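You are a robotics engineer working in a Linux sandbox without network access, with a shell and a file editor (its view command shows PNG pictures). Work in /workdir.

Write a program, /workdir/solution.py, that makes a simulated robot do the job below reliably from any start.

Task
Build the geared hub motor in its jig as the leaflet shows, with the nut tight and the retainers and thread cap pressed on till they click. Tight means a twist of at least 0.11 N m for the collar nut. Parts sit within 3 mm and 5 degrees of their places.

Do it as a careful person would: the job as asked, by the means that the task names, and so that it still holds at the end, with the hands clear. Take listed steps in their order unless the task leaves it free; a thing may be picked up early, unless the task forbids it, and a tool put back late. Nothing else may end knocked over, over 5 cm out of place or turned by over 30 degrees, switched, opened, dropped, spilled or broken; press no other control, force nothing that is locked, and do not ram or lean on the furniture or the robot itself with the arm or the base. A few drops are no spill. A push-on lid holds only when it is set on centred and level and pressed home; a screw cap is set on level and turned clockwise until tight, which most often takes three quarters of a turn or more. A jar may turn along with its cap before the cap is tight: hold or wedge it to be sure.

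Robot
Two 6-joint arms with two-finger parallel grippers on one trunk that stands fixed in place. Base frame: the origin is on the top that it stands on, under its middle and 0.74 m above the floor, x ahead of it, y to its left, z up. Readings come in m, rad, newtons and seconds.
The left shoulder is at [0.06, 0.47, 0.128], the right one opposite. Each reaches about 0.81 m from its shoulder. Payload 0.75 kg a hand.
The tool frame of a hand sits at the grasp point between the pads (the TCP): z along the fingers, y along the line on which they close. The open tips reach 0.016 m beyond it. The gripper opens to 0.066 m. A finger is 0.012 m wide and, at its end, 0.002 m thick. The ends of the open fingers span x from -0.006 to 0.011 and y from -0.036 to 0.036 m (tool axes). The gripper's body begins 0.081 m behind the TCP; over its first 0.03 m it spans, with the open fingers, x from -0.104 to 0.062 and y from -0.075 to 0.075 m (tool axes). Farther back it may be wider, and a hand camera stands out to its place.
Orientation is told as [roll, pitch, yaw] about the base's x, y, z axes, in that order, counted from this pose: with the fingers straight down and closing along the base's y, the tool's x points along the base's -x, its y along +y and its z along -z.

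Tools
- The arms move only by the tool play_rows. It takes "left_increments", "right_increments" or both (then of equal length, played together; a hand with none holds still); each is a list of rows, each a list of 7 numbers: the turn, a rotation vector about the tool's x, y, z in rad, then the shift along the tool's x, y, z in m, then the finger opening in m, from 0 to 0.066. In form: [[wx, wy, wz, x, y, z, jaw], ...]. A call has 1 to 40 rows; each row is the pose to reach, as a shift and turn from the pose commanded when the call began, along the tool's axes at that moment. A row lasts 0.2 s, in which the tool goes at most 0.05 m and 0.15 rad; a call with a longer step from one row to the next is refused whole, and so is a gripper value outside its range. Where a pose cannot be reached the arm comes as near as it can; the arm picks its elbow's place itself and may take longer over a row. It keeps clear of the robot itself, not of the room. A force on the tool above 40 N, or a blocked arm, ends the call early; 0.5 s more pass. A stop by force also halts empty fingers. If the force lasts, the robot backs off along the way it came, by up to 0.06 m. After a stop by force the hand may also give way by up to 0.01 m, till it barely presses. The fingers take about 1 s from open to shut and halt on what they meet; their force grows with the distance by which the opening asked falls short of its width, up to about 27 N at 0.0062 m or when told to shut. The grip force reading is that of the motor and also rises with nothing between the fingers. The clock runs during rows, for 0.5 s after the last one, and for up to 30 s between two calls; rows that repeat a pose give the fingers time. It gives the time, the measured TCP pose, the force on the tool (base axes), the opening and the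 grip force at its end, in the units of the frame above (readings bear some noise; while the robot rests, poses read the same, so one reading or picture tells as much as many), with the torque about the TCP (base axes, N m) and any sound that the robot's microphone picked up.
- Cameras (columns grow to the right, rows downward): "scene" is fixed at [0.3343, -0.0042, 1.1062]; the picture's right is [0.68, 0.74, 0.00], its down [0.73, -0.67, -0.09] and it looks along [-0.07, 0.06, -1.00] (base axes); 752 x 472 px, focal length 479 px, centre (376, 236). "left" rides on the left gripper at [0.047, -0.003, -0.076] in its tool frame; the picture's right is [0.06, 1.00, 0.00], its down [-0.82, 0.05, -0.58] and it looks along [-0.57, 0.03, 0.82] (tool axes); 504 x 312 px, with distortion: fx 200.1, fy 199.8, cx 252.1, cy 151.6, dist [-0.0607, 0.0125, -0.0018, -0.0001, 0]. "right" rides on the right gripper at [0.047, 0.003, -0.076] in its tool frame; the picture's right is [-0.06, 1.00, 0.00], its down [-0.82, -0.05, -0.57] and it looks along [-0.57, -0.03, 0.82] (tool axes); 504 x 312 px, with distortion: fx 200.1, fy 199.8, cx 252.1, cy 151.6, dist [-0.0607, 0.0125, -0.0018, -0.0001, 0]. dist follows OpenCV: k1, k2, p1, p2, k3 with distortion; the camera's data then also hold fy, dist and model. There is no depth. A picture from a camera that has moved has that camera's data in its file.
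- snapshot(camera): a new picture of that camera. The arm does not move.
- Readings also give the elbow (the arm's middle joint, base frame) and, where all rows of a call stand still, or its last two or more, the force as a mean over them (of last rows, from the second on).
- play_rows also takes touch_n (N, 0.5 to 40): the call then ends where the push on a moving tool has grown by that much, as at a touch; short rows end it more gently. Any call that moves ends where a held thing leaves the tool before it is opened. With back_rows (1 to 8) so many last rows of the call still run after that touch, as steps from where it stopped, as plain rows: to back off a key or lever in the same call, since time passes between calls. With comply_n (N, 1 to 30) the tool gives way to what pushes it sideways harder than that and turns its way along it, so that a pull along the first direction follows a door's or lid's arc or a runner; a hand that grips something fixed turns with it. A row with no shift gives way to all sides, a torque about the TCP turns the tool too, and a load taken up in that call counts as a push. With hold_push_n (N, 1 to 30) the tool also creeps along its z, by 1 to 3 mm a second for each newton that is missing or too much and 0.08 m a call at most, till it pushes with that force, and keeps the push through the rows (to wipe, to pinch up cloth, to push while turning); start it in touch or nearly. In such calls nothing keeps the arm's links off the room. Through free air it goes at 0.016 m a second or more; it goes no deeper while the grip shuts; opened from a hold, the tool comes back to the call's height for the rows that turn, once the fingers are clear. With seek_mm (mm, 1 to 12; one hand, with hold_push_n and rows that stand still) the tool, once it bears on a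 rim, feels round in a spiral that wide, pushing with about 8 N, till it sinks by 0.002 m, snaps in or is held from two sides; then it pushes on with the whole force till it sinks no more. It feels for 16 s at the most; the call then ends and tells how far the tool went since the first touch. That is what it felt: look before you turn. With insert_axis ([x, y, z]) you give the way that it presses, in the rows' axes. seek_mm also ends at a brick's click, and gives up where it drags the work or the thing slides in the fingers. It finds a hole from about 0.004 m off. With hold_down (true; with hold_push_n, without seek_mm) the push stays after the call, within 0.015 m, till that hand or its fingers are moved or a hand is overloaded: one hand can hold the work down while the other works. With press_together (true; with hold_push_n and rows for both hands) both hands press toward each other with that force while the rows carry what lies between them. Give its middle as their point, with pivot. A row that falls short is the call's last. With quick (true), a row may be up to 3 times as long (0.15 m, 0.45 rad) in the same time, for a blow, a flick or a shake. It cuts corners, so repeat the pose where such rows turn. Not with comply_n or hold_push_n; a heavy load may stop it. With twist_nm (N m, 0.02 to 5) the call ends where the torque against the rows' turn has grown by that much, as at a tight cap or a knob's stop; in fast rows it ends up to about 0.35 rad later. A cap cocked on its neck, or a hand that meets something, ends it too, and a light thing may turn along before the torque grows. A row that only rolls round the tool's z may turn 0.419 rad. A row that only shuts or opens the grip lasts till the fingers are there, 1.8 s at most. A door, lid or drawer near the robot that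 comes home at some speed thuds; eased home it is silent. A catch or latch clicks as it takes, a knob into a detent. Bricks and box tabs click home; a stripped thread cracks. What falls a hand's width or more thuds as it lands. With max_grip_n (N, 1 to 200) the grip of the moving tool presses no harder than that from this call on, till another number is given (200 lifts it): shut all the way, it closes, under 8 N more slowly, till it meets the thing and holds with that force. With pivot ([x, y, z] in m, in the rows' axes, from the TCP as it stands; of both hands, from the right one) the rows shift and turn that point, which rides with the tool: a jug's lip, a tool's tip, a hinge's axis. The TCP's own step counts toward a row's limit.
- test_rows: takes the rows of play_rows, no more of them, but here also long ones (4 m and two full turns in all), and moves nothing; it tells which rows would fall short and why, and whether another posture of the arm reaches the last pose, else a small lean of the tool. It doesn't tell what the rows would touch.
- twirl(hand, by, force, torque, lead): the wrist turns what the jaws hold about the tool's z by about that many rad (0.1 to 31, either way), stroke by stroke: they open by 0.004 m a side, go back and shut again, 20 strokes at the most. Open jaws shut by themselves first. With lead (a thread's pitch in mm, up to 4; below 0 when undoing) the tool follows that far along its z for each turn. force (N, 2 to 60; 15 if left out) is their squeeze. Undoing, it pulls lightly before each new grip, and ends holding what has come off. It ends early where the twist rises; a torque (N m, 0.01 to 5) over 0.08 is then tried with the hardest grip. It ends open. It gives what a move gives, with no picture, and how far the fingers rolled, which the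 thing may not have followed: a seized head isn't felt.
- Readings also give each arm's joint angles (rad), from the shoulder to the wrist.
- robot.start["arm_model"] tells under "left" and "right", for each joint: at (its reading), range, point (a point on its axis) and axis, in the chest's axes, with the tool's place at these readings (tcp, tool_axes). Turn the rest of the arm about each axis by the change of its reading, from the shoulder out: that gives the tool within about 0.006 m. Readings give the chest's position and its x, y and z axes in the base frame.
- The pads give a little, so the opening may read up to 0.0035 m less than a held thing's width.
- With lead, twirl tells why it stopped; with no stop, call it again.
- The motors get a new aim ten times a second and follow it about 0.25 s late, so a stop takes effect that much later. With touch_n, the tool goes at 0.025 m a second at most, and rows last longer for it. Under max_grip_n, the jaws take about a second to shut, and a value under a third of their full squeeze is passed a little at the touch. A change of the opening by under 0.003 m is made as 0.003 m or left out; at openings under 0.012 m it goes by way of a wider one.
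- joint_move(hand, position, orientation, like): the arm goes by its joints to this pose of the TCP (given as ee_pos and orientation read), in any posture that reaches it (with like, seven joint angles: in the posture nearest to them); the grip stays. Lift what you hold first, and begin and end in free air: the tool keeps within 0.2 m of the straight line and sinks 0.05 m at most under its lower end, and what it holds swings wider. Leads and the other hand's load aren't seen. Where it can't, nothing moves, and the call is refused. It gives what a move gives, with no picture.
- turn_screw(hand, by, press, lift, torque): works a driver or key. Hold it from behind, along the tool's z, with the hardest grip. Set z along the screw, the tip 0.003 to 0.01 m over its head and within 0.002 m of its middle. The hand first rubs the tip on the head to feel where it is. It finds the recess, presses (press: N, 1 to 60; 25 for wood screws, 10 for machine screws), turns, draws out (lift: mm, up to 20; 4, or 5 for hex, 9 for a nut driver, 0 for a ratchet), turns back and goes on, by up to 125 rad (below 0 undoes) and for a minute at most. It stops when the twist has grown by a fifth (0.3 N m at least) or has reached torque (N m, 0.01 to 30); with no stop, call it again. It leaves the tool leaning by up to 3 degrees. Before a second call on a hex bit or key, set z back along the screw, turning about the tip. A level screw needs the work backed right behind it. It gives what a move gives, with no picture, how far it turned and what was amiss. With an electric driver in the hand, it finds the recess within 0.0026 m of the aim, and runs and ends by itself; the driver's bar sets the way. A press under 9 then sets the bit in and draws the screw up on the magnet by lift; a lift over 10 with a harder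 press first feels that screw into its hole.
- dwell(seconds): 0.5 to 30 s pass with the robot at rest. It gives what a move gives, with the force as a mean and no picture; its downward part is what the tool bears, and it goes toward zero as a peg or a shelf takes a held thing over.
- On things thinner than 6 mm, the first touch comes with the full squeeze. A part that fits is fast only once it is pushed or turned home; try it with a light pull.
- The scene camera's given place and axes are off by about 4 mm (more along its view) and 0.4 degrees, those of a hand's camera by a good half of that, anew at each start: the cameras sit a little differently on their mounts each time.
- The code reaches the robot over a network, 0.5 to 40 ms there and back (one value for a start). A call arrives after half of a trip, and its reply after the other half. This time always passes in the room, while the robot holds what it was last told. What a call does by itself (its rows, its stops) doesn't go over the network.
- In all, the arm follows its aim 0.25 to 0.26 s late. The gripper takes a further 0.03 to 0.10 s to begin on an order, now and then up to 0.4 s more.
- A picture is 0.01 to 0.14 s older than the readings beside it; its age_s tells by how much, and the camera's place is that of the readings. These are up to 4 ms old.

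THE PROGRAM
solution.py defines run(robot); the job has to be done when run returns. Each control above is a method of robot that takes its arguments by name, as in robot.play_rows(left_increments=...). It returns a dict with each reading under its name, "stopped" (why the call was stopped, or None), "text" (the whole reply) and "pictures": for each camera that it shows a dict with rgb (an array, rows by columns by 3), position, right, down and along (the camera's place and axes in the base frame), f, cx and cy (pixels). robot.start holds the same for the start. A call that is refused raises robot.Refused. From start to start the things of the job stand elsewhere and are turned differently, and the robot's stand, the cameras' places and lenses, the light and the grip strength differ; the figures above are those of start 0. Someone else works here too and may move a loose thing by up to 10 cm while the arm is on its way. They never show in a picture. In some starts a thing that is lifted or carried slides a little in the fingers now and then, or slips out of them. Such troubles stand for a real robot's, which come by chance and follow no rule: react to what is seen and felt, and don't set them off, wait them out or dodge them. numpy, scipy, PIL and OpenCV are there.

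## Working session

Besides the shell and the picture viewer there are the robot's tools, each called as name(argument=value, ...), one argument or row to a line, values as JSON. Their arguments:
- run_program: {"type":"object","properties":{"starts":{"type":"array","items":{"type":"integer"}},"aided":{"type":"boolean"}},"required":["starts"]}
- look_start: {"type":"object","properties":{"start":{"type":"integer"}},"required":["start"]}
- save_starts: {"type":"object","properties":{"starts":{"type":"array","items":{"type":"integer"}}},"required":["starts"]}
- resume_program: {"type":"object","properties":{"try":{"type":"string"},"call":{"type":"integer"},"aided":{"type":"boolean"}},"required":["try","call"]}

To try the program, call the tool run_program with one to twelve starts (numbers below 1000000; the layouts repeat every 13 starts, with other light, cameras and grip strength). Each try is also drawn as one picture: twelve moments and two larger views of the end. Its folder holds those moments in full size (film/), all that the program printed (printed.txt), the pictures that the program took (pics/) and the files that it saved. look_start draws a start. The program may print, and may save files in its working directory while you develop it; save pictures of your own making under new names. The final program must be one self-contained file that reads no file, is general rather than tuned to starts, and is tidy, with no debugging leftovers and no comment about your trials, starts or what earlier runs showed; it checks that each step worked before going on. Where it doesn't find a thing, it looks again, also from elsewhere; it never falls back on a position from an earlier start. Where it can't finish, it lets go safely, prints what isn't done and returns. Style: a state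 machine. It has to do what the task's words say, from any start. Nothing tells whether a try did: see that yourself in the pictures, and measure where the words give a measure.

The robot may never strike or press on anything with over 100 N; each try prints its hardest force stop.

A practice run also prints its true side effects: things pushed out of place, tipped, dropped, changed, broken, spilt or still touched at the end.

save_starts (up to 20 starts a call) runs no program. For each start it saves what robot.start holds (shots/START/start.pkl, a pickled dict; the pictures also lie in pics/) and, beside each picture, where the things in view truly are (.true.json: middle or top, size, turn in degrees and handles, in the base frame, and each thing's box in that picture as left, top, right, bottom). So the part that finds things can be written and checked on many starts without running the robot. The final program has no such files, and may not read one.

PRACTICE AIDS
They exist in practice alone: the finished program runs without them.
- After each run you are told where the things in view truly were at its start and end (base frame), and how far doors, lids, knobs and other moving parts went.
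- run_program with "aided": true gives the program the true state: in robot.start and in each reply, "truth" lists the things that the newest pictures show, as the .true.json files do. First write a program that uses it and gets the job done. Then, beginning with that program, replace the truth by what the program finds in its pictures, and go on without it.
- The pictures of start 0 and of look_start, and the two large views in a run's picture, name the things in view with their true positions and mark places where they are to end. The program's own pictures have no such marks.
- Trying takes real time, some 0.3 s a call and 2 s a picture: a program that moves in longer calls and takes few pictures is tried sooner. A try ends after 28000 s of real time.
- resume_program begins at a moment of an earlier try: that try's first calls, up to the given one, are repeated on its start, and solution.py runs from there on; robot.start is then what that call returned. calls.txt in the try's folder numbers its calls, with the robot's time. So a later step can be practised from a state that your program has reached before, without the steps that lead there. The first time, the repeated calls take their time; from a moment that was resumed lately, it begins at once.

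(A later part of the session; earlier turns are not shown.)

```bash
cd /workdir; cat src/30_edges.py src/35_shapes.py src/40_space.py
```

```text
# ---------------------------------------------------------------- fitting outlines to pictures

EDGE_STEP = 0.25
EDGE_NOISE = 0.35


class Outline:
    """Points on a body's edges, their tangents, and the change of colour towards the tangent's right."""

    def __init__(self, points, tangents, contrasts):
        self.points = np.asarray(points, float)
        self.tangents = np.broadcast_to(tangents, self.points.shape)
        self.contrasts = np.broadcast_to(contrasts, self.points.shape)

    def only(self, keep):
        return Outline(self.points[keep], self.tangents[keep], self.contrasts[keep])

    @staticmethod
    def join(outlines):
        return Outline(*(np.vstack([getattr(o, name) for o in outlines])
                         for name in ("points", "tangents", "contrasts")))

    def project(self, view, pose):
        """Pixels and unit normals in a view."""
        pixels = view.pixels(pose.apply(self.points))
        along = unit(view.pixels(pose.apply(self.points + 1e-5 * self.tangents)) - pixels + 1e-12)
        return pixels, np.c_[-along[:, 1], along[:, 0]]


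def segment(start, end, count, contrast):
    start, end = np.asarray(start, float), np.asarray(end, float)
    return Outline(np.linspace(start, end, count), unit(end - start), contrast)


def edge_strengths(view, pixels, normals, contrasts, reach):
    """Offsets along the normals and the strength of the expected edge at each; no contrast means any edge."""
    offsets = np.arange(-reach - 0.75, reach + 0.76, EDGE_STEP)
    lines = pixels[:, None] + offsets[:, None] * normals[:, None]
    aside = 0.8 * np.c_[normals[:, 1], -normals[:, 0]][:, None]
    colours = sum(sample(view.smooth(), lines + k * aside, cv2.INTER_CUBIC) for k in (-1, 0, 1)) / 3
    change = colours[:, 4:] - colours[:, :-4]
    expected = (change * contrasts[:, None]).sum(-1)
    return offsets[2:-2], np.where(contrasts.any(-1)[:, None], expected, np.linalg.norm(change, axis=-1) / 3 ** 0.5)


def find_edges(view, pixels, normals, contrasts, reach):
    """The best edge near each pixel and a weight for it."""
    offsets, strength = edge_strengths(view, pixels, normals, contrasts, reach)
    middle = strength[:, 1:-1]
    peaks = (middle >= strength[:, :-2]) & (middle > strength[:, 2:])
    merit = peaks * np.maximum(middle, 0) * np.exp(-0.7 * (offsets[1:-1] / reach) ** 2)
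    rows, best = np.arange(len(pixels)), merit.argmax(1) + 1
    before, peak, after = (strength[rows, best + k] for k in (-1, 0, 1))
    shift = offsets[best] + EDGE_STEP * np.clip(0.5 * (before - after) / (before - 2 * peak + after - 1e-9), -1, 1)
    weight = (merit.max(1) > 0) * np.clip((peak - 3) / 9, 0, 1)
    return pixels + shift[:, None] * normals, weight


class Fit:
    """A body's pose fitted to edges. The columns of freedom are its likely steps away from the guess."""

    def __init__(self, views, outline_of, guess, freedom, reaches=(3, 2, 1.5, 1.5)):
        amounts = np.zeros(freedom.shape[1])
        self.support, self.count = 0.0, 0
        for reach in reaches:
            pose = guess.moved(freedom @ amounts)
            seen = []
            for view in views:
                outline = outline_of(view, pose)
                if len(outline.points):
                    pixels, normals = outline.project(view, pose)
                    seen.append((view, outline.points, normals,
                                 *find_edges(view, pixels, normals, outline.contrasts, reach)))
            if not seen:
                break
            weight = np.concatenate([entry[4] for entry in seen])

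            def misses(step):
                trial = guess.moved(freedom @ (amounts + step))
                return np.concatenate([((view.pixels(trial.apply(points)) - found) * normals).sum(1)
                                       for view, points, normals, found, _ in seen])

            miss, J = slopes(misses, len(amounts), 1e-3)
            step = np.zeros(len(amounts))
            for scale in np.geomspace(reach, 0.3 * reach, 5):
                trust = weight / (1 + ((miss + J @ step) / scale) ** 2) ** 2 / EDGE_NOISE ** 2 / 4
                normal = J.T @ (J * trust[:, None]) + np.eye(len(amounts))
                step = -np.linalg.solve(normal, J.T @ (trust * miss) + amounts)
            amounts = amounts + step
            self.count = len(miss)
            self.support = np.mean(weight * (np.abs(miss + J @ step) < 0.6))
        self.pose = guess.moved(freedom @ amounts)


def freedom(shift, twist=(0, 0, 0), axes=np.eye(3), lever=(0, 0, 0)):
    """Likely shifts along and turns about the given axes, as steps of a pose that lies a lever off the pivot."""
    steps = np.kron(np.eye(2), axes) * np.r_[shift, twist]
    steps[:3] += np.cross(steps[3:].T, lever).T
    return steps[:, steps.any(0)]


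FINGER_EDGES = np.array([[[14.22, 12.04, -8], [9.89, 3.34, 13]],
                         [[7, 0, 15.9], [1.5, 0, 15.7]],
                         [[-1.34, 0.23, 13], [-13.44, 3.57, -20]]]) * MM


FINGER_BLOCKS = np.array([[[9.3, 0, 16], [9.3, 2.2, 16], [0, 0, 16], [0, 2.2, 16],
                           [20, 5, -40], [20, 24, -40], [-22, 5, -42], [-22, 24, -42]],
                          [[24, 6, -37], [24, 25, -37], [27, 7, -50], [27, 26, -50],
                           [18, 7, -68], [18, 27, -68], [-24, 6, -56], [-24, 26, -56]]]) * MM


def cover_fingers(view, hand, width):
    """Mark the pixels that the fingers hide."""
    for block in FINGER_BLOCKS:
        for side in (-1, 1):
            corners = (block + [0, width / 2, 0]) * [1, side, 1]
            points = np.linspace(corners[:, None], corners, 8).reshape(-1, 3)
            pixels = np.clip(view.pixels(hand.apply(points)), -900, 1400)
            cv2.fillConvexPoly(view.covered, cv2.convexHull(np.int32(np.rint(pixels))), 1)
    view.covered = cv2.dilate(view.covered, np.ones((5, 5), np.uint8))


def finger_outline(width):
    edges = []
    for side in (-1, 1):
        for ends, count in zip(FINGER_EDGES, (20, 8, 24)):
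            start, end = ((ends + [0, width / 2, 0]) * [1, side, 1])[::side]
            edges.append(segment(start, end, count, [0, 1, 0]))
    return Outline.join(edges)


def find_fingers(views, mount, width):
    """The hand's pose in its camera's axes, from the open fingers' outline in the mean of some views."""
    mean = copy.copy(views[0])
    mean.rgb, mean.blurred = np.mean([view.rgb for view in views], 0), None
    mean.pose = Pose(CAMERA_ON_HAND + [0, mount.p[1], 0], mount.R)
    outline = finger_outline(width)
    fit = Fit([mean], lambda view, pose: outline, Pose(), freedom([3 * MM] * 3, [0.3 * DEG] * 3), (14, 7, 3, 1.5, 1.5))
    return mean.pose.inverse() @ fit.pose, fit.support


# ---------------------------------------------------------------- the parts' shapes (mm, from the middle of the underside)

ANY = np.zeros(3)
LIGHT = np.array([1, 1, 1]) / 3
PALE = np.array([0.6, 0, 0.4])
RED = np.array([0.7, -0.5, -0.2])
YELLOW = np.array([0.6, 0.1, -0.7])
BLUE = np.array([-0.2, -0.5, 0.7])


def circle(radius, z, inside, centre=(0, 0)):
    """A level circle; inside is the colour that grows across it towards its middle."""
    angles = np.linspace(0, 2 * np.pi, 8 if radius < 2 else 24 if radius < 8.1 else 48 if radius < 25 else 90, endpoint=False)
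    out = np.c_[np.cos(angles), np.sin(angles), 0 * angles]
    return Outline((radius * out + [*centre, z]) * MM, np.cross(UP, out), -inside)


def polygon(sides, across, z, inside):
    """A level regular polygon with one flat facing x."""
    corners = [heading((2 * n - 1) * np.pi / sides) * across / 2 / np.cos(np.pi / sides) + UP * z
               for n in range(sides + 1)]
    return Outline.join([segment((0.85 * a + 0.15 * b) * MM, (0.15 * a + 0.85 * b) * MM, 7, -inside)
                         for a, b in zip(corners, corners[1:])])


class Shape:
    """Tubes (bore, radius, bottom, top) that make up a body, its edges, and flanks that show as a silhouette."""

    def __init__(self, tubes, edges, flanks=()):
        self.tubes = np.array(tubes, float) * MM
        self.edges, self.flanks = Outline.join(edges), flanks
        self.radius, self.height = self.tubes[:, 1].max(), self.tubes[:, 3].max()

    def hides(self, points, eye):
        """Which of the points lie behind the body; all in the body's own axes."""
        bore, radius, bottom, top = (self.tubes + np.array([1, -1, 1, -1]) * 0.2 * MM).T[..., None]
        way = unit(eye - points) + 1e-9
        first, last = np.maximum(np.sort([(z - points[:, 2]) / way[:, 2] for z in (bottom, top)], 0), 0.7 * MM)
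        nearest = np.clip(-(points * way)[:, :2].sum(1) / (way[:, :2] ** 2).sum(1), first, last)
        r = np.linalg.norm(points[:, :2] + np.array([nearest, first, last])[..., None] * way[:, :2], axis=-1)
        return ((last > first) & (r[0] < radius) & (r.max(0) > bore)).any(0)

    def outline(self, view, pose):
        eye = pose.local(view.pose.p)
        pieces = [self.edges]
        for radius, bottom, top, inside, *centre in self.flanks:
            middle = np.array([*(centre or (0, 0)), 0]) * MM
            gap = (eye - middle)[:2]
            if np.linalg.norm(gap) > 2 * radius * MM:
                for side in (-1, 1):
                    foot = middle + radius * MM * heading(
                        np.arctan2(gap[1], gap[0]) + side * np.arccos(radius * MM / np.linalg.norm(gap)))
                    ends = [foot + UP * bottom * MM, foot + UP * top * MM][::side]
                    pieces.append(segment(*ends, int(np.clip((top - bottom) / 1.5, 4, 30)), -inside))
        outline = Outline.join(pieces)
        outline = outline.only(view.sees(pose.apply(outline.points)))
        return outline.only(~self.hides(outline.points, eye))


PIN_CIRCLE, PIN_TOP = 30.0, 29.0
PINS = [PIN_CIRCLE * heading(n * 120 * DEG)[:2] for n in range(3)]

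SHAPES = {
    "jig": Shape([(48, 65.4, 32, 40), (57.4, 65.4, 40, 44), (0, 13.5, 8, 37.5)],
                 [circle(48, 39.9, -YELLOW), circle(48, 32, -YELLOW), circle(65.4, 43.6, YELLOW), circle(65.4, 32.2, YELLOW),
                  polygon(4, 27.1, 37.5, LIGHT), polygon(4, 14.9, 37.5, -LIGHT)]),
    "drive cover": Shape([(9, 57, 0, 5), (9, 50.8, 5, 9.8), (16.1, 20.5, 9.8, 18)],
                         [circle(57, 4.5, PALE), circle(50.8, 9.6, ANY), circle(9, 9.8, -PALE), circle(20.5, 17.7, ANY)]),
    "bearing": Shape([(6.2, 16, 0, 10)],
                     [circle(9.2, 10, -RED), circle(12.8, 10, RED), circle(15.7, 9.8, PALE)]),
    "axle": Shape([(0, 6, 0, 186), (0, 8.5, 48, 51)],
                  [circle(8.4, 50.7, -LIGHT), circle(8.4, 48.3, -LIGHT)],
                  [(5.9, 30, 45, ANY), (5.9, 55, 105, ANY), (5.9, 107, 157, ANY), (5.9, 160, 183, ANY)]),
    "carrier": Shape([(6.1, 42, 0, 10), (6.1, 8, 10, 38)],
                     [circle(41.9, 9.4, ANY), circle(18.8, 10, -LIGHT), circle(20.2, 10, LIGHT), circle(6.1, 38, -LIGHT)]
                     + [circle(3.7, PIN_TOP - 1, LIGHT, pin) for pin in PINS],
                     [(3.8, 13, 26, ANY, *pin) for pin in PINS]),
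    "gear": Shape([(4, 17, 0, 12)],
                  [circle(7.2, 12, LIGHT), circle(9.4, 12, -LIGHT), circle(4.3, 11.7, -LIGHT), circle(16.6, 12, PALE)]),
    "retainer": Shape([(0, 7, 0, 9)],
                      [circle(6.9, 8.5, RED), circle(6.9, 0.4, RED)], [(7, 1, 8, RED)]),
    "bell": Shape([(8.8, 45, 22, 26.5), (38.7, 45, 26.5, 51)],
                  [circle(44.8, 50.6, YELLOW), circle(8.8, 26.5, -YELLOW), circle(38.7, 26.5, YELLOW), circle(44.8, 22.3, YELLOW)]),
    "stator": Shape([(6.1, 37.5, 2, 20), (6.1, 13, 0, 38)],
                    [circle(12.3, 38, LIGHT), circle(6.5, 37.8, -LIGHT), circle(37.4, 20, -LIGHT), circle(37.4, 2, -LIGHT)]),
    "shell": Shape([(52, 57, 0, 91), (57, 67, 79, 82), (57, 67, 9, 12), (48.5, 52, 27, 42)],
                   [circle(66.85, 81, -LIGHT), circle(66.85, 10, -LIGHT), circle(56.8, 90.8, LIGHT), circle(52.2, 91, -LIGHT),
                    circle(51.5, 1.5, LIGHT), circle(48.4, 26.5, -LIGHT)]
                   + [circle(1.3, 82, LIGHT, 62 * heading(n * 20 * DEG)[:2]) for n in range(18)]),
    "top cover": Shape([(13.7, 57, 0, 6), (16, 21, 6, 16)],
                       [circle(56.8, 5.7, BLUE), circle(20.8, 15.8, ANY), circle(13.7, 5.8, -BLUE)]),
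    "seal": Shape([(6, 18, 0, 9)],
                  [circle(17.9, 8.6, -LIGHT), circle(17.9, 0.3, -LIGHT), circle(6.2, 8.6, ANY)], [(18, 1, 8, -LIGHT)]),
    "spacer": Shape([(6.2, 10, 0, 14)],
                    [circle(9.8, 13.8, YELLOW), circle(6.5, 13.6, -YELLOW)], [(10, 1, 12, YELLOW)]),
    "washer": Shape([(6.9, 15, 0, 4)],
                    [circle(14.8, 3.8, ANY), circle(7, 3.9, -LIGHT)]),
    "nut": Shape([(5.5, 9.5, 0, 12)],
                 [polygon(6, 19, 12, PALE), polygon(6, 11, 12, -PALE)]),
    "cap": Shape([(0, 9, 0, 14)],
                 [circle(8.9, 13.4, YELLOW), circle(8.9, 0.4, YELLOW)], [(9, 1, 13, YELLOW)]),
}


# ---------------------------------------------------------------- free space

TIP = np.array([4.5, 0, 16]) * MM
FINGER_SECTIONS = np.array([[16, 0, 9, 0, 2], [0, -6, 12.5, 1.5, 8.7], [-20, -13.4, 17, 3.6, 17],
                            [-40, -22, 25, 5, 24], [-52, -25, 27, 6, 26], [-72, -20, 18, 7, 27]])
HAND_BOXES = [(-21, 18, 77, -96, -72), (18, 38, 10, -92, -82), (38, 63, 14, -94, -70), (-38, -21, 40, -94, -84),
              (-108, -84, 25, -125, -92), (-84, -62, 25, -138, -99), (-62, -25, 25, -132, -108)]
FIXED_POSTS = np.array([[0, 0, 0.05, 0.062], [0, 0, 0.034, 0.11], [-0.012, 0, 0.03, 0.2], [-0.05, 0, 0.045, 1.0],
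                        [-0.2, -0.14, 0.12, 0.2], [-0.2, 0, 0.12, 0.2], [-0.2, 0.14, 0.12, 0.2]]
                       + [[0.06, y, *size] for y in (0.47, -0.47) for size in ((0.085, 0.19), (0.102, 0.022))]
                       + [[0.06 + 0.07 * np.cos(a), y + 0.07 * np.sin(a), 0.038, 0.022]
                          for y in (0.47, -0.47) for a in np.arange(22.5, 360, 45) * DEG])


def box_points(x0, x1, half, z0, z1):
    axes = [np.linspace(a, b, int((b - a) / 8) + 2) for a, b in ((x0, x1), (-half, half))]
    return np.stack(np.meshgrid(*axes, [z0, z1]), -1).reshape(-1, 3)


def finger_points():
    heights = np.r_[np.arange(16, -20, -4), np.arange(-20, -73, -8)]
    sections = np.array([np.interp(-heights, -FINGER_SECTIONS[:, 0], column) for column in FINGER_SECTIONS.T]).T
    return np.array([[x, y, z] for z, x0, x1, y0, y1 in sections for x in np.linspace(x0, x1, 5) for y in (y0, y1)])


FINGER_POINTS = finger_points() * MM
BODY_POINTS = np.vstack([box_points(*box) for box in HAND_BOXES]) * MM
WRIST_POINTS = np.linspace([0, 0, -0.128], [0, 0, -0.2], 4)


def balls(points, radius):
    return np.c_[points, np.full(len(points), radius)]


def hand_balls(width):
    """The hand as balls (x, y, z, radius) in its own axes."""
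    finger = FINGER_POINTS + [0, width / 2, 0]
    return np.vstack([balls(finger, 0), balls(finger * [1, -1, 1], 0), balls(BODY_POINTS, 3 * MM),
                      balls(WRIST_POINTS, 0.036)])


def load_balls(shape, pose):
    """A held part as balls."""
    points = [[*radius * heading(angle)[:2], z] for _, radius, bottom, top in shape.tubes
              for z in np.linspace(bottom, top, int((top - bottom) / 0.012) + 2)
              for angle in np.linspace(0, 2 * np.pi, int(radius / 0.0015) + 4, endpoint=False)]
    return balls(pose.apply(points), 0)


def gaps(cloud, pose, posts):
    """For each ball that rides on a pose, its gap to the bench or the nearest upright post (x, y, radius, top)."""
    x, y, z = pose.apply(cloud[:, :3]).T.astype(np.float32)
    reach = np.hypot(x - pose.p[0], y - pose.p[1]).max() + 0.04
    least = z
    for px, py, radius, top in posts.tolist():
        if top > z.min() - 0.06 and np.hypot(px - pose.p[0], py - pose.p[1]) < reach + radius:
            aside, above = np.hypot(x - px, y - py) - radius, z - top
            least = np.minimum(least, np.where((aside > 0) & (above > 0), np.hypot(aside, above), np.maximum(aside, above)))
    return least - cloud[:, 3]


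def hand_at(point, azimuth, lean):
    """The hand's pose with the middle between its fingertips at a point."""
    R = attitude(azimuth, lean)
    return Pose(point - R @ TIP, R)
```

```bash
cd /workdir; cat src/50_arm.py exp/common.py devlib.py
```

```text
# ---------------------------------------------------------------- moving an arm

OPEN = 0.066
FRICTION_BAND = np.array([2.1, 10.5, 7.5, 2.5, 3.5, 2.2]) * 1e-3
JOINT_LAG = np.array([0, -6, 0, 0, 9, 0]) * 1e-3
JOINT_SAG = np.array([0, -1.8, -5.5, -2, -4.5, 0]) * 1e-3
START_SAG = np.array([0, 0, 10, 0, 0, 0]) * MM
ROW_SHIFT, ROW_TURN = 0.035, 0.11
ARM_SPAN = 0.606
WRIST = np.array([0, 0, -0.2])
SAFE_GAP = 9 * MM
BENCH_FRONT = 0.33


class Setback(Exception):
    """A step did not work as planned."""


def strides(a, b, shift, twist):
    """How many steps of a given shift and turn lie between two poses."""
    step = b.minus(a)
    return max(np.linalg.norm(step[:3]) / shift, np.linalg.norm(step[3:]) / twist)


def way_length(a, b):
    """About how far the hand's parts move between two stances."""
    return np.linalg.norm((b - a) * [0.5, 1, 1, 0.15, 0.15, 0.15]) + 0.15 * abs((b - a)[[0, 3]].sum())


def find_way(start, end, allowed, leans):
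    """Stances from start to end with only allowed ones between them, or None. Two trees grow if no simple way is free."""

    def free(a, b):
        knots = np.linspace(a, b, int(way_length(a, b) / 0.012) + 3)[1:]
        return all(allowed(knot) for knot in knots[np.argsort(np.arange(len(knots))[::-1] % 5, kind="stable")])

    def branch(tree, index):
        return [] if index < 0 else [tree[index][0], *branch(tree, tree[index][1])]

    def grow(tree, target, limit):
        index = int(np.argmin([way_length(node, target) for node, _ in tree]))
        base = tree[index][0]
        count = int(way_length(base, target) / 0.04) + 1
        for n in range(1, min(count, limit) + 1):
            node = base + (target - base) * n / count
            if not free(tree[index][0], node):
                return index, False
            tree.append((node, index))
            index = len(tree) - 1
        return index, count <= limit

    def shortened(way):
        skip = next(n for n in range(len(way) - 1, 0, -1) if n == 1 or free(way[0], way[n]))
        return [way[0], *(shortened(way[skip:]) if skip < len(way) - 1 else way[-1:])]

    if free(start, end):
        return [start, end]
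    for lift in np.arange(0, 0.09, 0.02):
        top = max(start[2], end[2]) + lift
        way = [start, *(np.r_[stance[:2], top, stance[3:]] for stance in (start, end) if stance[2] < top), end]
        if all(map(free, way, way[1:])):
            return shortened(way)
    chance = np.random.default_rng(0)
    low, high = np.minimum(start, end), np.maximum(start, end)
    trees = [(start, -1)], [(end, -1)]
    for attempt in range(600):
        spread = min(0.3 + attempt / 100, 2)
        target = chance.uniform(np.r_[low[:5] - spread * np.array([0.3, 0.15, 0, 0.5, 0]), min(low[5], *leans)],
                                np.r_[high[:5] + spread * np.array([0.3, 0.05, 0.12, 0.5, 0]), max(high[5], *leans)])
        side = attempt % 2
        tips = {side: grow(trees[side], target, 4)[0]}
        tips[1 - side], met = grow(trees[1 - side], trees[side][tips[side]][0], 99)
        if met:
            return shortened(shortened(branch(trees[1], tips[1])[::-1] + branch(trees[0], tips[0])[1:])[::-1])
    return None


class Slack:
    """How far each joint rests from its aim: a sag, a lag and a band of friction to either side (a Kalman filter)."""

    def __init__(self, model):
        self.model = model
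        self.state = np.c_[JOINT_LAG, FRICTION_BAND]
        self.doubt = np.tile(np.diag([4e-3, 1e-3]) ** 2, (6, 1, 1))

    def lead(self, q, side=0):
        return JOINT_SAG * self.model.weight_torques(q) + self.state[:, 0] + side * self.state[:, 1]

    def learn(self, q, lead, side, travel):
        self.doubt[:, 0, 0] += 1e-3 ** 2 + (0.005 * travel) ** 2
        self.doubt[:, 1, 1] += (0.0005 * travel) ** 2
        surprise = lead - self.lead(q, side)
        for joint in np.flatnonzero(side):
            mix = np.array([1, side[joint]])
            gain = self.doubt[joint] @ mix / (mix @ self.doubt[joint] @ mix + 2e-3 ** 2)
            self.state[joint] += gain * surprise[joint]
            self.doubt[joint] -= np.outer(gain, mix @ self.doubt[joint])
        self.state[:, 1] = np.clip(self.state[:, 1], 0.5 * FRICTION_BAND, 2 * FRICTION_BAND)


class Arm:
    """One arm with its gripper and camera. Goals are true poses of the hand."""

    def __init__(self, robot, hand):
        self.robot, self.hand = robot, hand
        self.model = ArmModel(robot.start, hand)
        self.shoulder = self.model.points[1]
        self.note(robot.start)
        self.model.mount = self.read.inverse() @ View(robot.start["pictures"][hand]).read
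        self.model.fingers = self.model.mount.inverse()
        hanging = self.read.moved(START_SAG + np.r_[0, 0, 0, 0.017 * np.cross(heading(self.bearing(self.read.p)), UP)])
        self.aim = self.model.solve(hanging, self.q)[0]
        self.slack = Slack(self.model)
        self.jaw = OPEN
        self.load = np.zeros((0, 4))

    def note(self, reply):
        self.reply = {key: value for key, value in reply.items() if key != "pictures"}
        angles = reply[self.hand + "_orientation"]
        self.read = Pose(reply[self.hand + "_ee_pos"], Rotation.from_euler("xyz", angles).as_matrix() @ FINGERS_DOWN)
        self.q = self.model.solve(self.read, np.array(reply[self.hand + "_joint angles"])[JOINTS])[0]
        self.width = reply[self.hand + "_gripper_width"]

    @property
    def pose(self):
        return self.model.true_hand(self.q)

    def bearing(self, point):
        return np.arctan2(point[1] - self.shoulder[1], point[0] - self.shoulder[0])

    def joints_for(self, goal, near=None):
        return self.model.solve(goal, self.q if near is None else near, self.model.true_hand)[0]

    def spans(self, goal, slack=1.0):
        return 0.16 < np.linalg.norm(goal.apply(WRIST) - self.shoulder) < ARM_SPAN - slack * 0.011

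    def posture(self, goal, posts, slack=1.0):
        """Rough joint angles for a pose, if they keep some slack to the arm's limits and its links off the posts."""
        if not self.spans(goal, slack):
            return None
        q, elbow, wrist = self.model.rough_joints(goal)
        low, high = self.model.limits.T
        if (q < low + slack * 0.08).any() or (q > high - slack * 0.08).any() or q[4] < 0.2 + slack * 0.2 or abs(q[3]) > 2:
            return None
        links = np.vstack([np.linspace(elbow, wrist, 9), np.linspace(self.shoulder, elbow, 9)[4:]])
        return q if gaps(balls(links - elbow, 0.036), Pose(elbow), posts).min() > slack * 4 * MM else None

    def play(self, aims, **options):
        """Send joint aims as rows."""
        rows = [self.aim]
        for aim in aims:
            count = int(strides(self.model.forward(rows[-1]), self.model.forward(aim), 0.046, 0.14)) + 1
            rows += list(np.linspace(rows[-1], aim, count + 1)[1:])
        for first in range(1, len(rows), 40):
            origin, chunk = self.model.forward(self.aim).inverse(), rows[first:first + 40]
            steps = [origin @ self.model.forward(aim) for aim in chunk]
            increments = [[*turn_of(step.R).tolist(), *step.p.tolist(), float(self.jaw)] for step in steps]
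            self.note(self.robot.play_rows(**{self.hand + "_increments": increments}, **options))
            self.aim = chunk[-1]
            if self.reply["stopped"]:
                self.aim = self.q
                raise Setback(f"the {self.hand} arm was stopped: {self.reply['stopped']}")

    def follow(self, path, learn=True):
        """Run through joint angles, aiming beyond each joint's friction in the way that it goes."""
        start, last, side, aims = self.q, self.q, np.zeros(6), []
        for q in path:
            moving = np.abs(q - last) > 5e-4
            side, last = np.where(moving, np.sign(q - last), side), np.where(moving, q, last)
            aims.append(q + self.slack.lead(q, side))
        self.play(aims)
        if learn:
            self.slack.learn(self.q, self.aim - self.q, side, np.abs(self.q - start).max())

    def line(self, goal, stride=0.015, learn=True):
        """Go to a pose on a straight line, by a stride a row."""
        start, path = self.pose, [self.q]
        step = goal.minus(start)
        count = int(strides(start, goal, stride, ROW_TURN)) + 1
        for n in range(1, count + 1):
            path.append(self.joints_for(start.moved(step * n / count), path[-1]))
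        self.follow(path[1:], learn)

    def settle(self, goal, point=TIP, across=0.5 * MM, height=1 * MM, tries=6):
        """Bring a point of the hand to its place in the goal; the wrist takes up small misses."""
        for _ in range(tries):
            pose = self.pose
            miss = np.r_[goal.apply(point) - pose.apply(point), goal.minus(pose)[3:]]
            coarse = abs(miss[2]) > height or np.linalg.norm(miss[3:5]) > 0.9 * DEG
            if not coarse and np.linalg.norm(miss[:2]) < across:
                break
            weight = 1 / np.array([0.1 * MM, 0.1 * MM, 0.5 * MM, 0.4 * DEG, 0.4 * DEG, 1 * DEG])
            free = np.array([1, coarse, coarse, 1, 1, 1])
            J = weight[:, None] * self.model.jacobian(self.q, self.read.apply(point)) * free
            self.follow([self.q + np.linalg.solve(J.T @ J + 1e3 * np.eye(6), J.T @ (weight * miss))])

    def stance(self, pose):
        """A pose as the fingertips' bearing, distance and height, and the hand's twist, roll and lean."""
        tip = pose.apply(TIP)
        azimuth, roll, pitch = Rotation.from_matrix(pose.R @ FINGERS_DOWN).as_euler("ZXY")
        bearing = self.bearing(tip)
        return np.array([bearing, np.linalg.norm((tip - self.shoulder)[:2]), tip[2], wrap(azimuth - bearing), roll, -pitch])

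    def pose_at(self, stance):
        bearing, distance, z, twist, roll, lean = stance
        R = turn(UP * (bearing + twist)) @ turn([roll, 0, 0]) @ attitude(0, lean)
        return Pose(at_height(self.shoulder + distance * heading(bearing), z) - R @ TIP, R)

    def gate(self, pose, cloud, posts):
        """The nearby pose by which a tight spot is best entered or left."""
        best, first = pose, gaps(cloud, pose, posts).min()
        if first < 1.5 * SAFE_GAP:
            ways = [UP] + [unit(heading(azimuth_of(pose) + a) + rise * UP) for a in np.arange(12) * 30 * DEG for rise in (0, 1)]
            rated = []
            for way in ways:
                rooms = np.array([gaps(cloud, pose.moved(way * far), posts).min() for far in np.linspace(0.008, 0.048, 6)])
                if rooms.min() > min(first - 1 * MM, SAFE_GAP) and rooms[-1] > first:
                    rated.append((np.minimum(rooms, 2 * SAFE_GAP) @ [1, 1, 1, 1, 1, 5], pose.moved(way * 0.048)))
            rated.sort(key=lambda entry: -entry[0])
            best = next((gate for _, gate in rated if self.posture(gate, posts, 0.5) is not None), pose)
        return best

    def travel(self, goal, posts, pace=1.0):
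        """Go to a pose by a way that keeps clear of the posts and keeps a held part upright."""
        cloud = np.vstack([hand_balls(max(self.width, self.jaw)), self.load])

        def allowed(stance):
            pose = self.pose_at(stance)
            return (self.posture(pose, posts, 0.1) is not None and pose.p[0] < farthest
                    and gaps(cloud, pose, posts).min() > least)

        if strides(self.pose, goal, 0.008, 0.03) < 1:
            return self.line(goal)
        leaving, entrance = self.gate(self.pose, cloud, posts), self.gate(goal, cloud, posts)
        least = min(SAFE_GAP, *(gaps(cloud, pose, posts).min() - 1 * MM for pose in (leaving, entrance)))
        farthest = max(BENCH_FRONT, leaving.p[0], entrance.p[0]) + 0.01 if len(self.load) else np.inf
        start, end = self.stance(leaving), self.stance(entrance)
        way = find_way(start, end, allowed, start[5:] if len(self.load) else (-10 * DEG, 30 * DEG))
        if way is None:
            raise Setback(f"no free way for the {self.hand} arm")
        path = [self.q]
        for a, b in zip([self.stance(self.pose), *way], way):
            count = int(way_length(a, b) / ROW_SHIFT / pace) + 4 if way_length(a, b) > 1 * MM else 1
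            for share in (1 - np.cos(np.linspace(0, np.pi, count)[1:])) / 2:
                path.append(self.joints_for(self.pose_at(a + share * (b - a)), path[-1]))
        self.follow(path[1:] + path[-1:])
        if entrance is not goal:
            self.line(goal, 0.01)

    def grip(self, jaw, **options):
        self.jaw = jaw
        self.play([self.aim] * 2, **options)

    def snapshot(self):
        view = View(self.robot.snapshot(camera=self.hand)["pictures"][self.hand])
        view.hand, view.width = self.hand, self.width
        view.q = self.model.solve(view.read @ self.model.mount.inverse(), self.q)[0]
        view.pose = self.model.true_camera(view.q)
        cover_fingers(view, view.pose @ self.model.fingers, self.width)
        return view
SURVEY=[(.30,-.40,.17,10,-25),(.33,-.27,.14,-50,-10),(.30,-.13,.17,30,-25),(.27,-.02,.15,90,0),(.20,-.08,.15,140,-5),(.24,-.17,.12,160,10),(.25,-.27,.14,175,-10),(.22,-.40,.15,170,0),(.24,-.33,.12,80,-20),(.28,-.2,.2,50,15)]
def mirror(hand,x,y,z,az,lean):
    s=1 if hand=='right' else -1
    return Pose([x,y*s,z],attitude(az*DEG*s,lean*DEG))
def goto(arm,goal):
    arm.travel(goal,FIXED_POSTS); return arm.joints_for(goal)
def survey(robot):
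    arms={h:Arm(robot,h) for h in HANDS}; V=[]
    for h in HANDS: goto(arms[h],mirror(h,.36,-.42,.24,0,0))
    for h in HANDS:
        for s in SURVEY:
            q=goto(arms[h],mirror(h,*s)); V.append(arms[h].snapshot()); log(h,s,q,(arms[h].q-q)*1000,arms[h].slack.state.T.ravel()*1000)
        goto(arms[h],mirror(h,.36,-.42,.24,0,0))
    B=BenchMap({h:arms[h].model for h in HANDS}); log(B.calibrate(V))
    for h in HANDS:
        m=arms[h].model; m.fingers,s=find_fingers([v for v in V if v.hand==h],m.mount,.066); log(h,s,m.fingers.inverse().p*1000,m.errors/np.r_[[DEG]*9,[MM]*3,[DEG]*2,[MM]*5,[DEG]*3])
    return arms,B


# ---- development only
import pickle, time, sys, os
np.set_printoptions(precision=2, suppress=True, linewidth=200)
_LOG = open('log.txt', 'w')
def log(*a): print(*a, file=_LOG, flush=True)
class Spy:
    def __init__(s, robot): s.r = robot; s.start = robot.start; s.n = 0; s.Refused = robot.Refused; s.rec = []
    def __getattr__(s, name):
        def f(**k):
            o = getattr(s.r, name)(**k); s.n += 1
            s.rec.append((name, k, {a: b for a, b in o.items() if a != 'pictures'}))
            return o
        return f
class _P(pickle.Pickler):
    def persistent_id(s, o): return 'robot' if isinstance(o, Spy) else None
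    def reducer_override(s, o):
        if isinstance(o, View): o.blurred = None
        if isinstance(o, type) and globals().get(o.__name__) is o and o.__module__ == Pose.__module__: return (eval, (o.__name__,))
        return NotImplemented
def dump(path, obj):
    with open(path, 'wb') as f: _P(f).dump(obj)
def undump(path, spy=None):
    class U(pickle.Unpickler):
        def persistent_load(s, i): return spy
        def find_class(s, m, n):
            if n == 'eval': return lambda k: globals()[k]
            return super().find_class(m, n)
    return U(open(path, 'rb')).load()
def overlay(v, shape, pose, size=330, pad=1.2, extra=(), centre=None, r=None):
    c = pose.apply([0, 0, shape.height / 2]) if centre is None else centre; u = v.pixels(c)
    r = (r or np.hypot(shape.radius, shape.height / 2)) * 200 / v.pose.local(c)[2] * pad
    g = np.stack(np.meshgrid(np.linspace(r, -r, size), np.linspace(r, -r, size)), -1) + u
    im = sample(v.rgb, g, cv2.INTER_CUBIC)[..., ::-1].copy()
    for (sh, P), col in zip([(shape, pose)] + list(extra), [(255, 0, 255), (255, 255, 0), (0, 128, 255)]):
        o = sh.outline(v, P)
        if len(o.points):
            for p in v.pixels(P.apply(o.points)): cv2.circle(im, tuple(np.int32(np.clip((r - (p - u)) / 2 / r * (size - 1), -999, 999) * 16)), 16, col, -1, cv2.LINE_AA, 4)
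    return im
```

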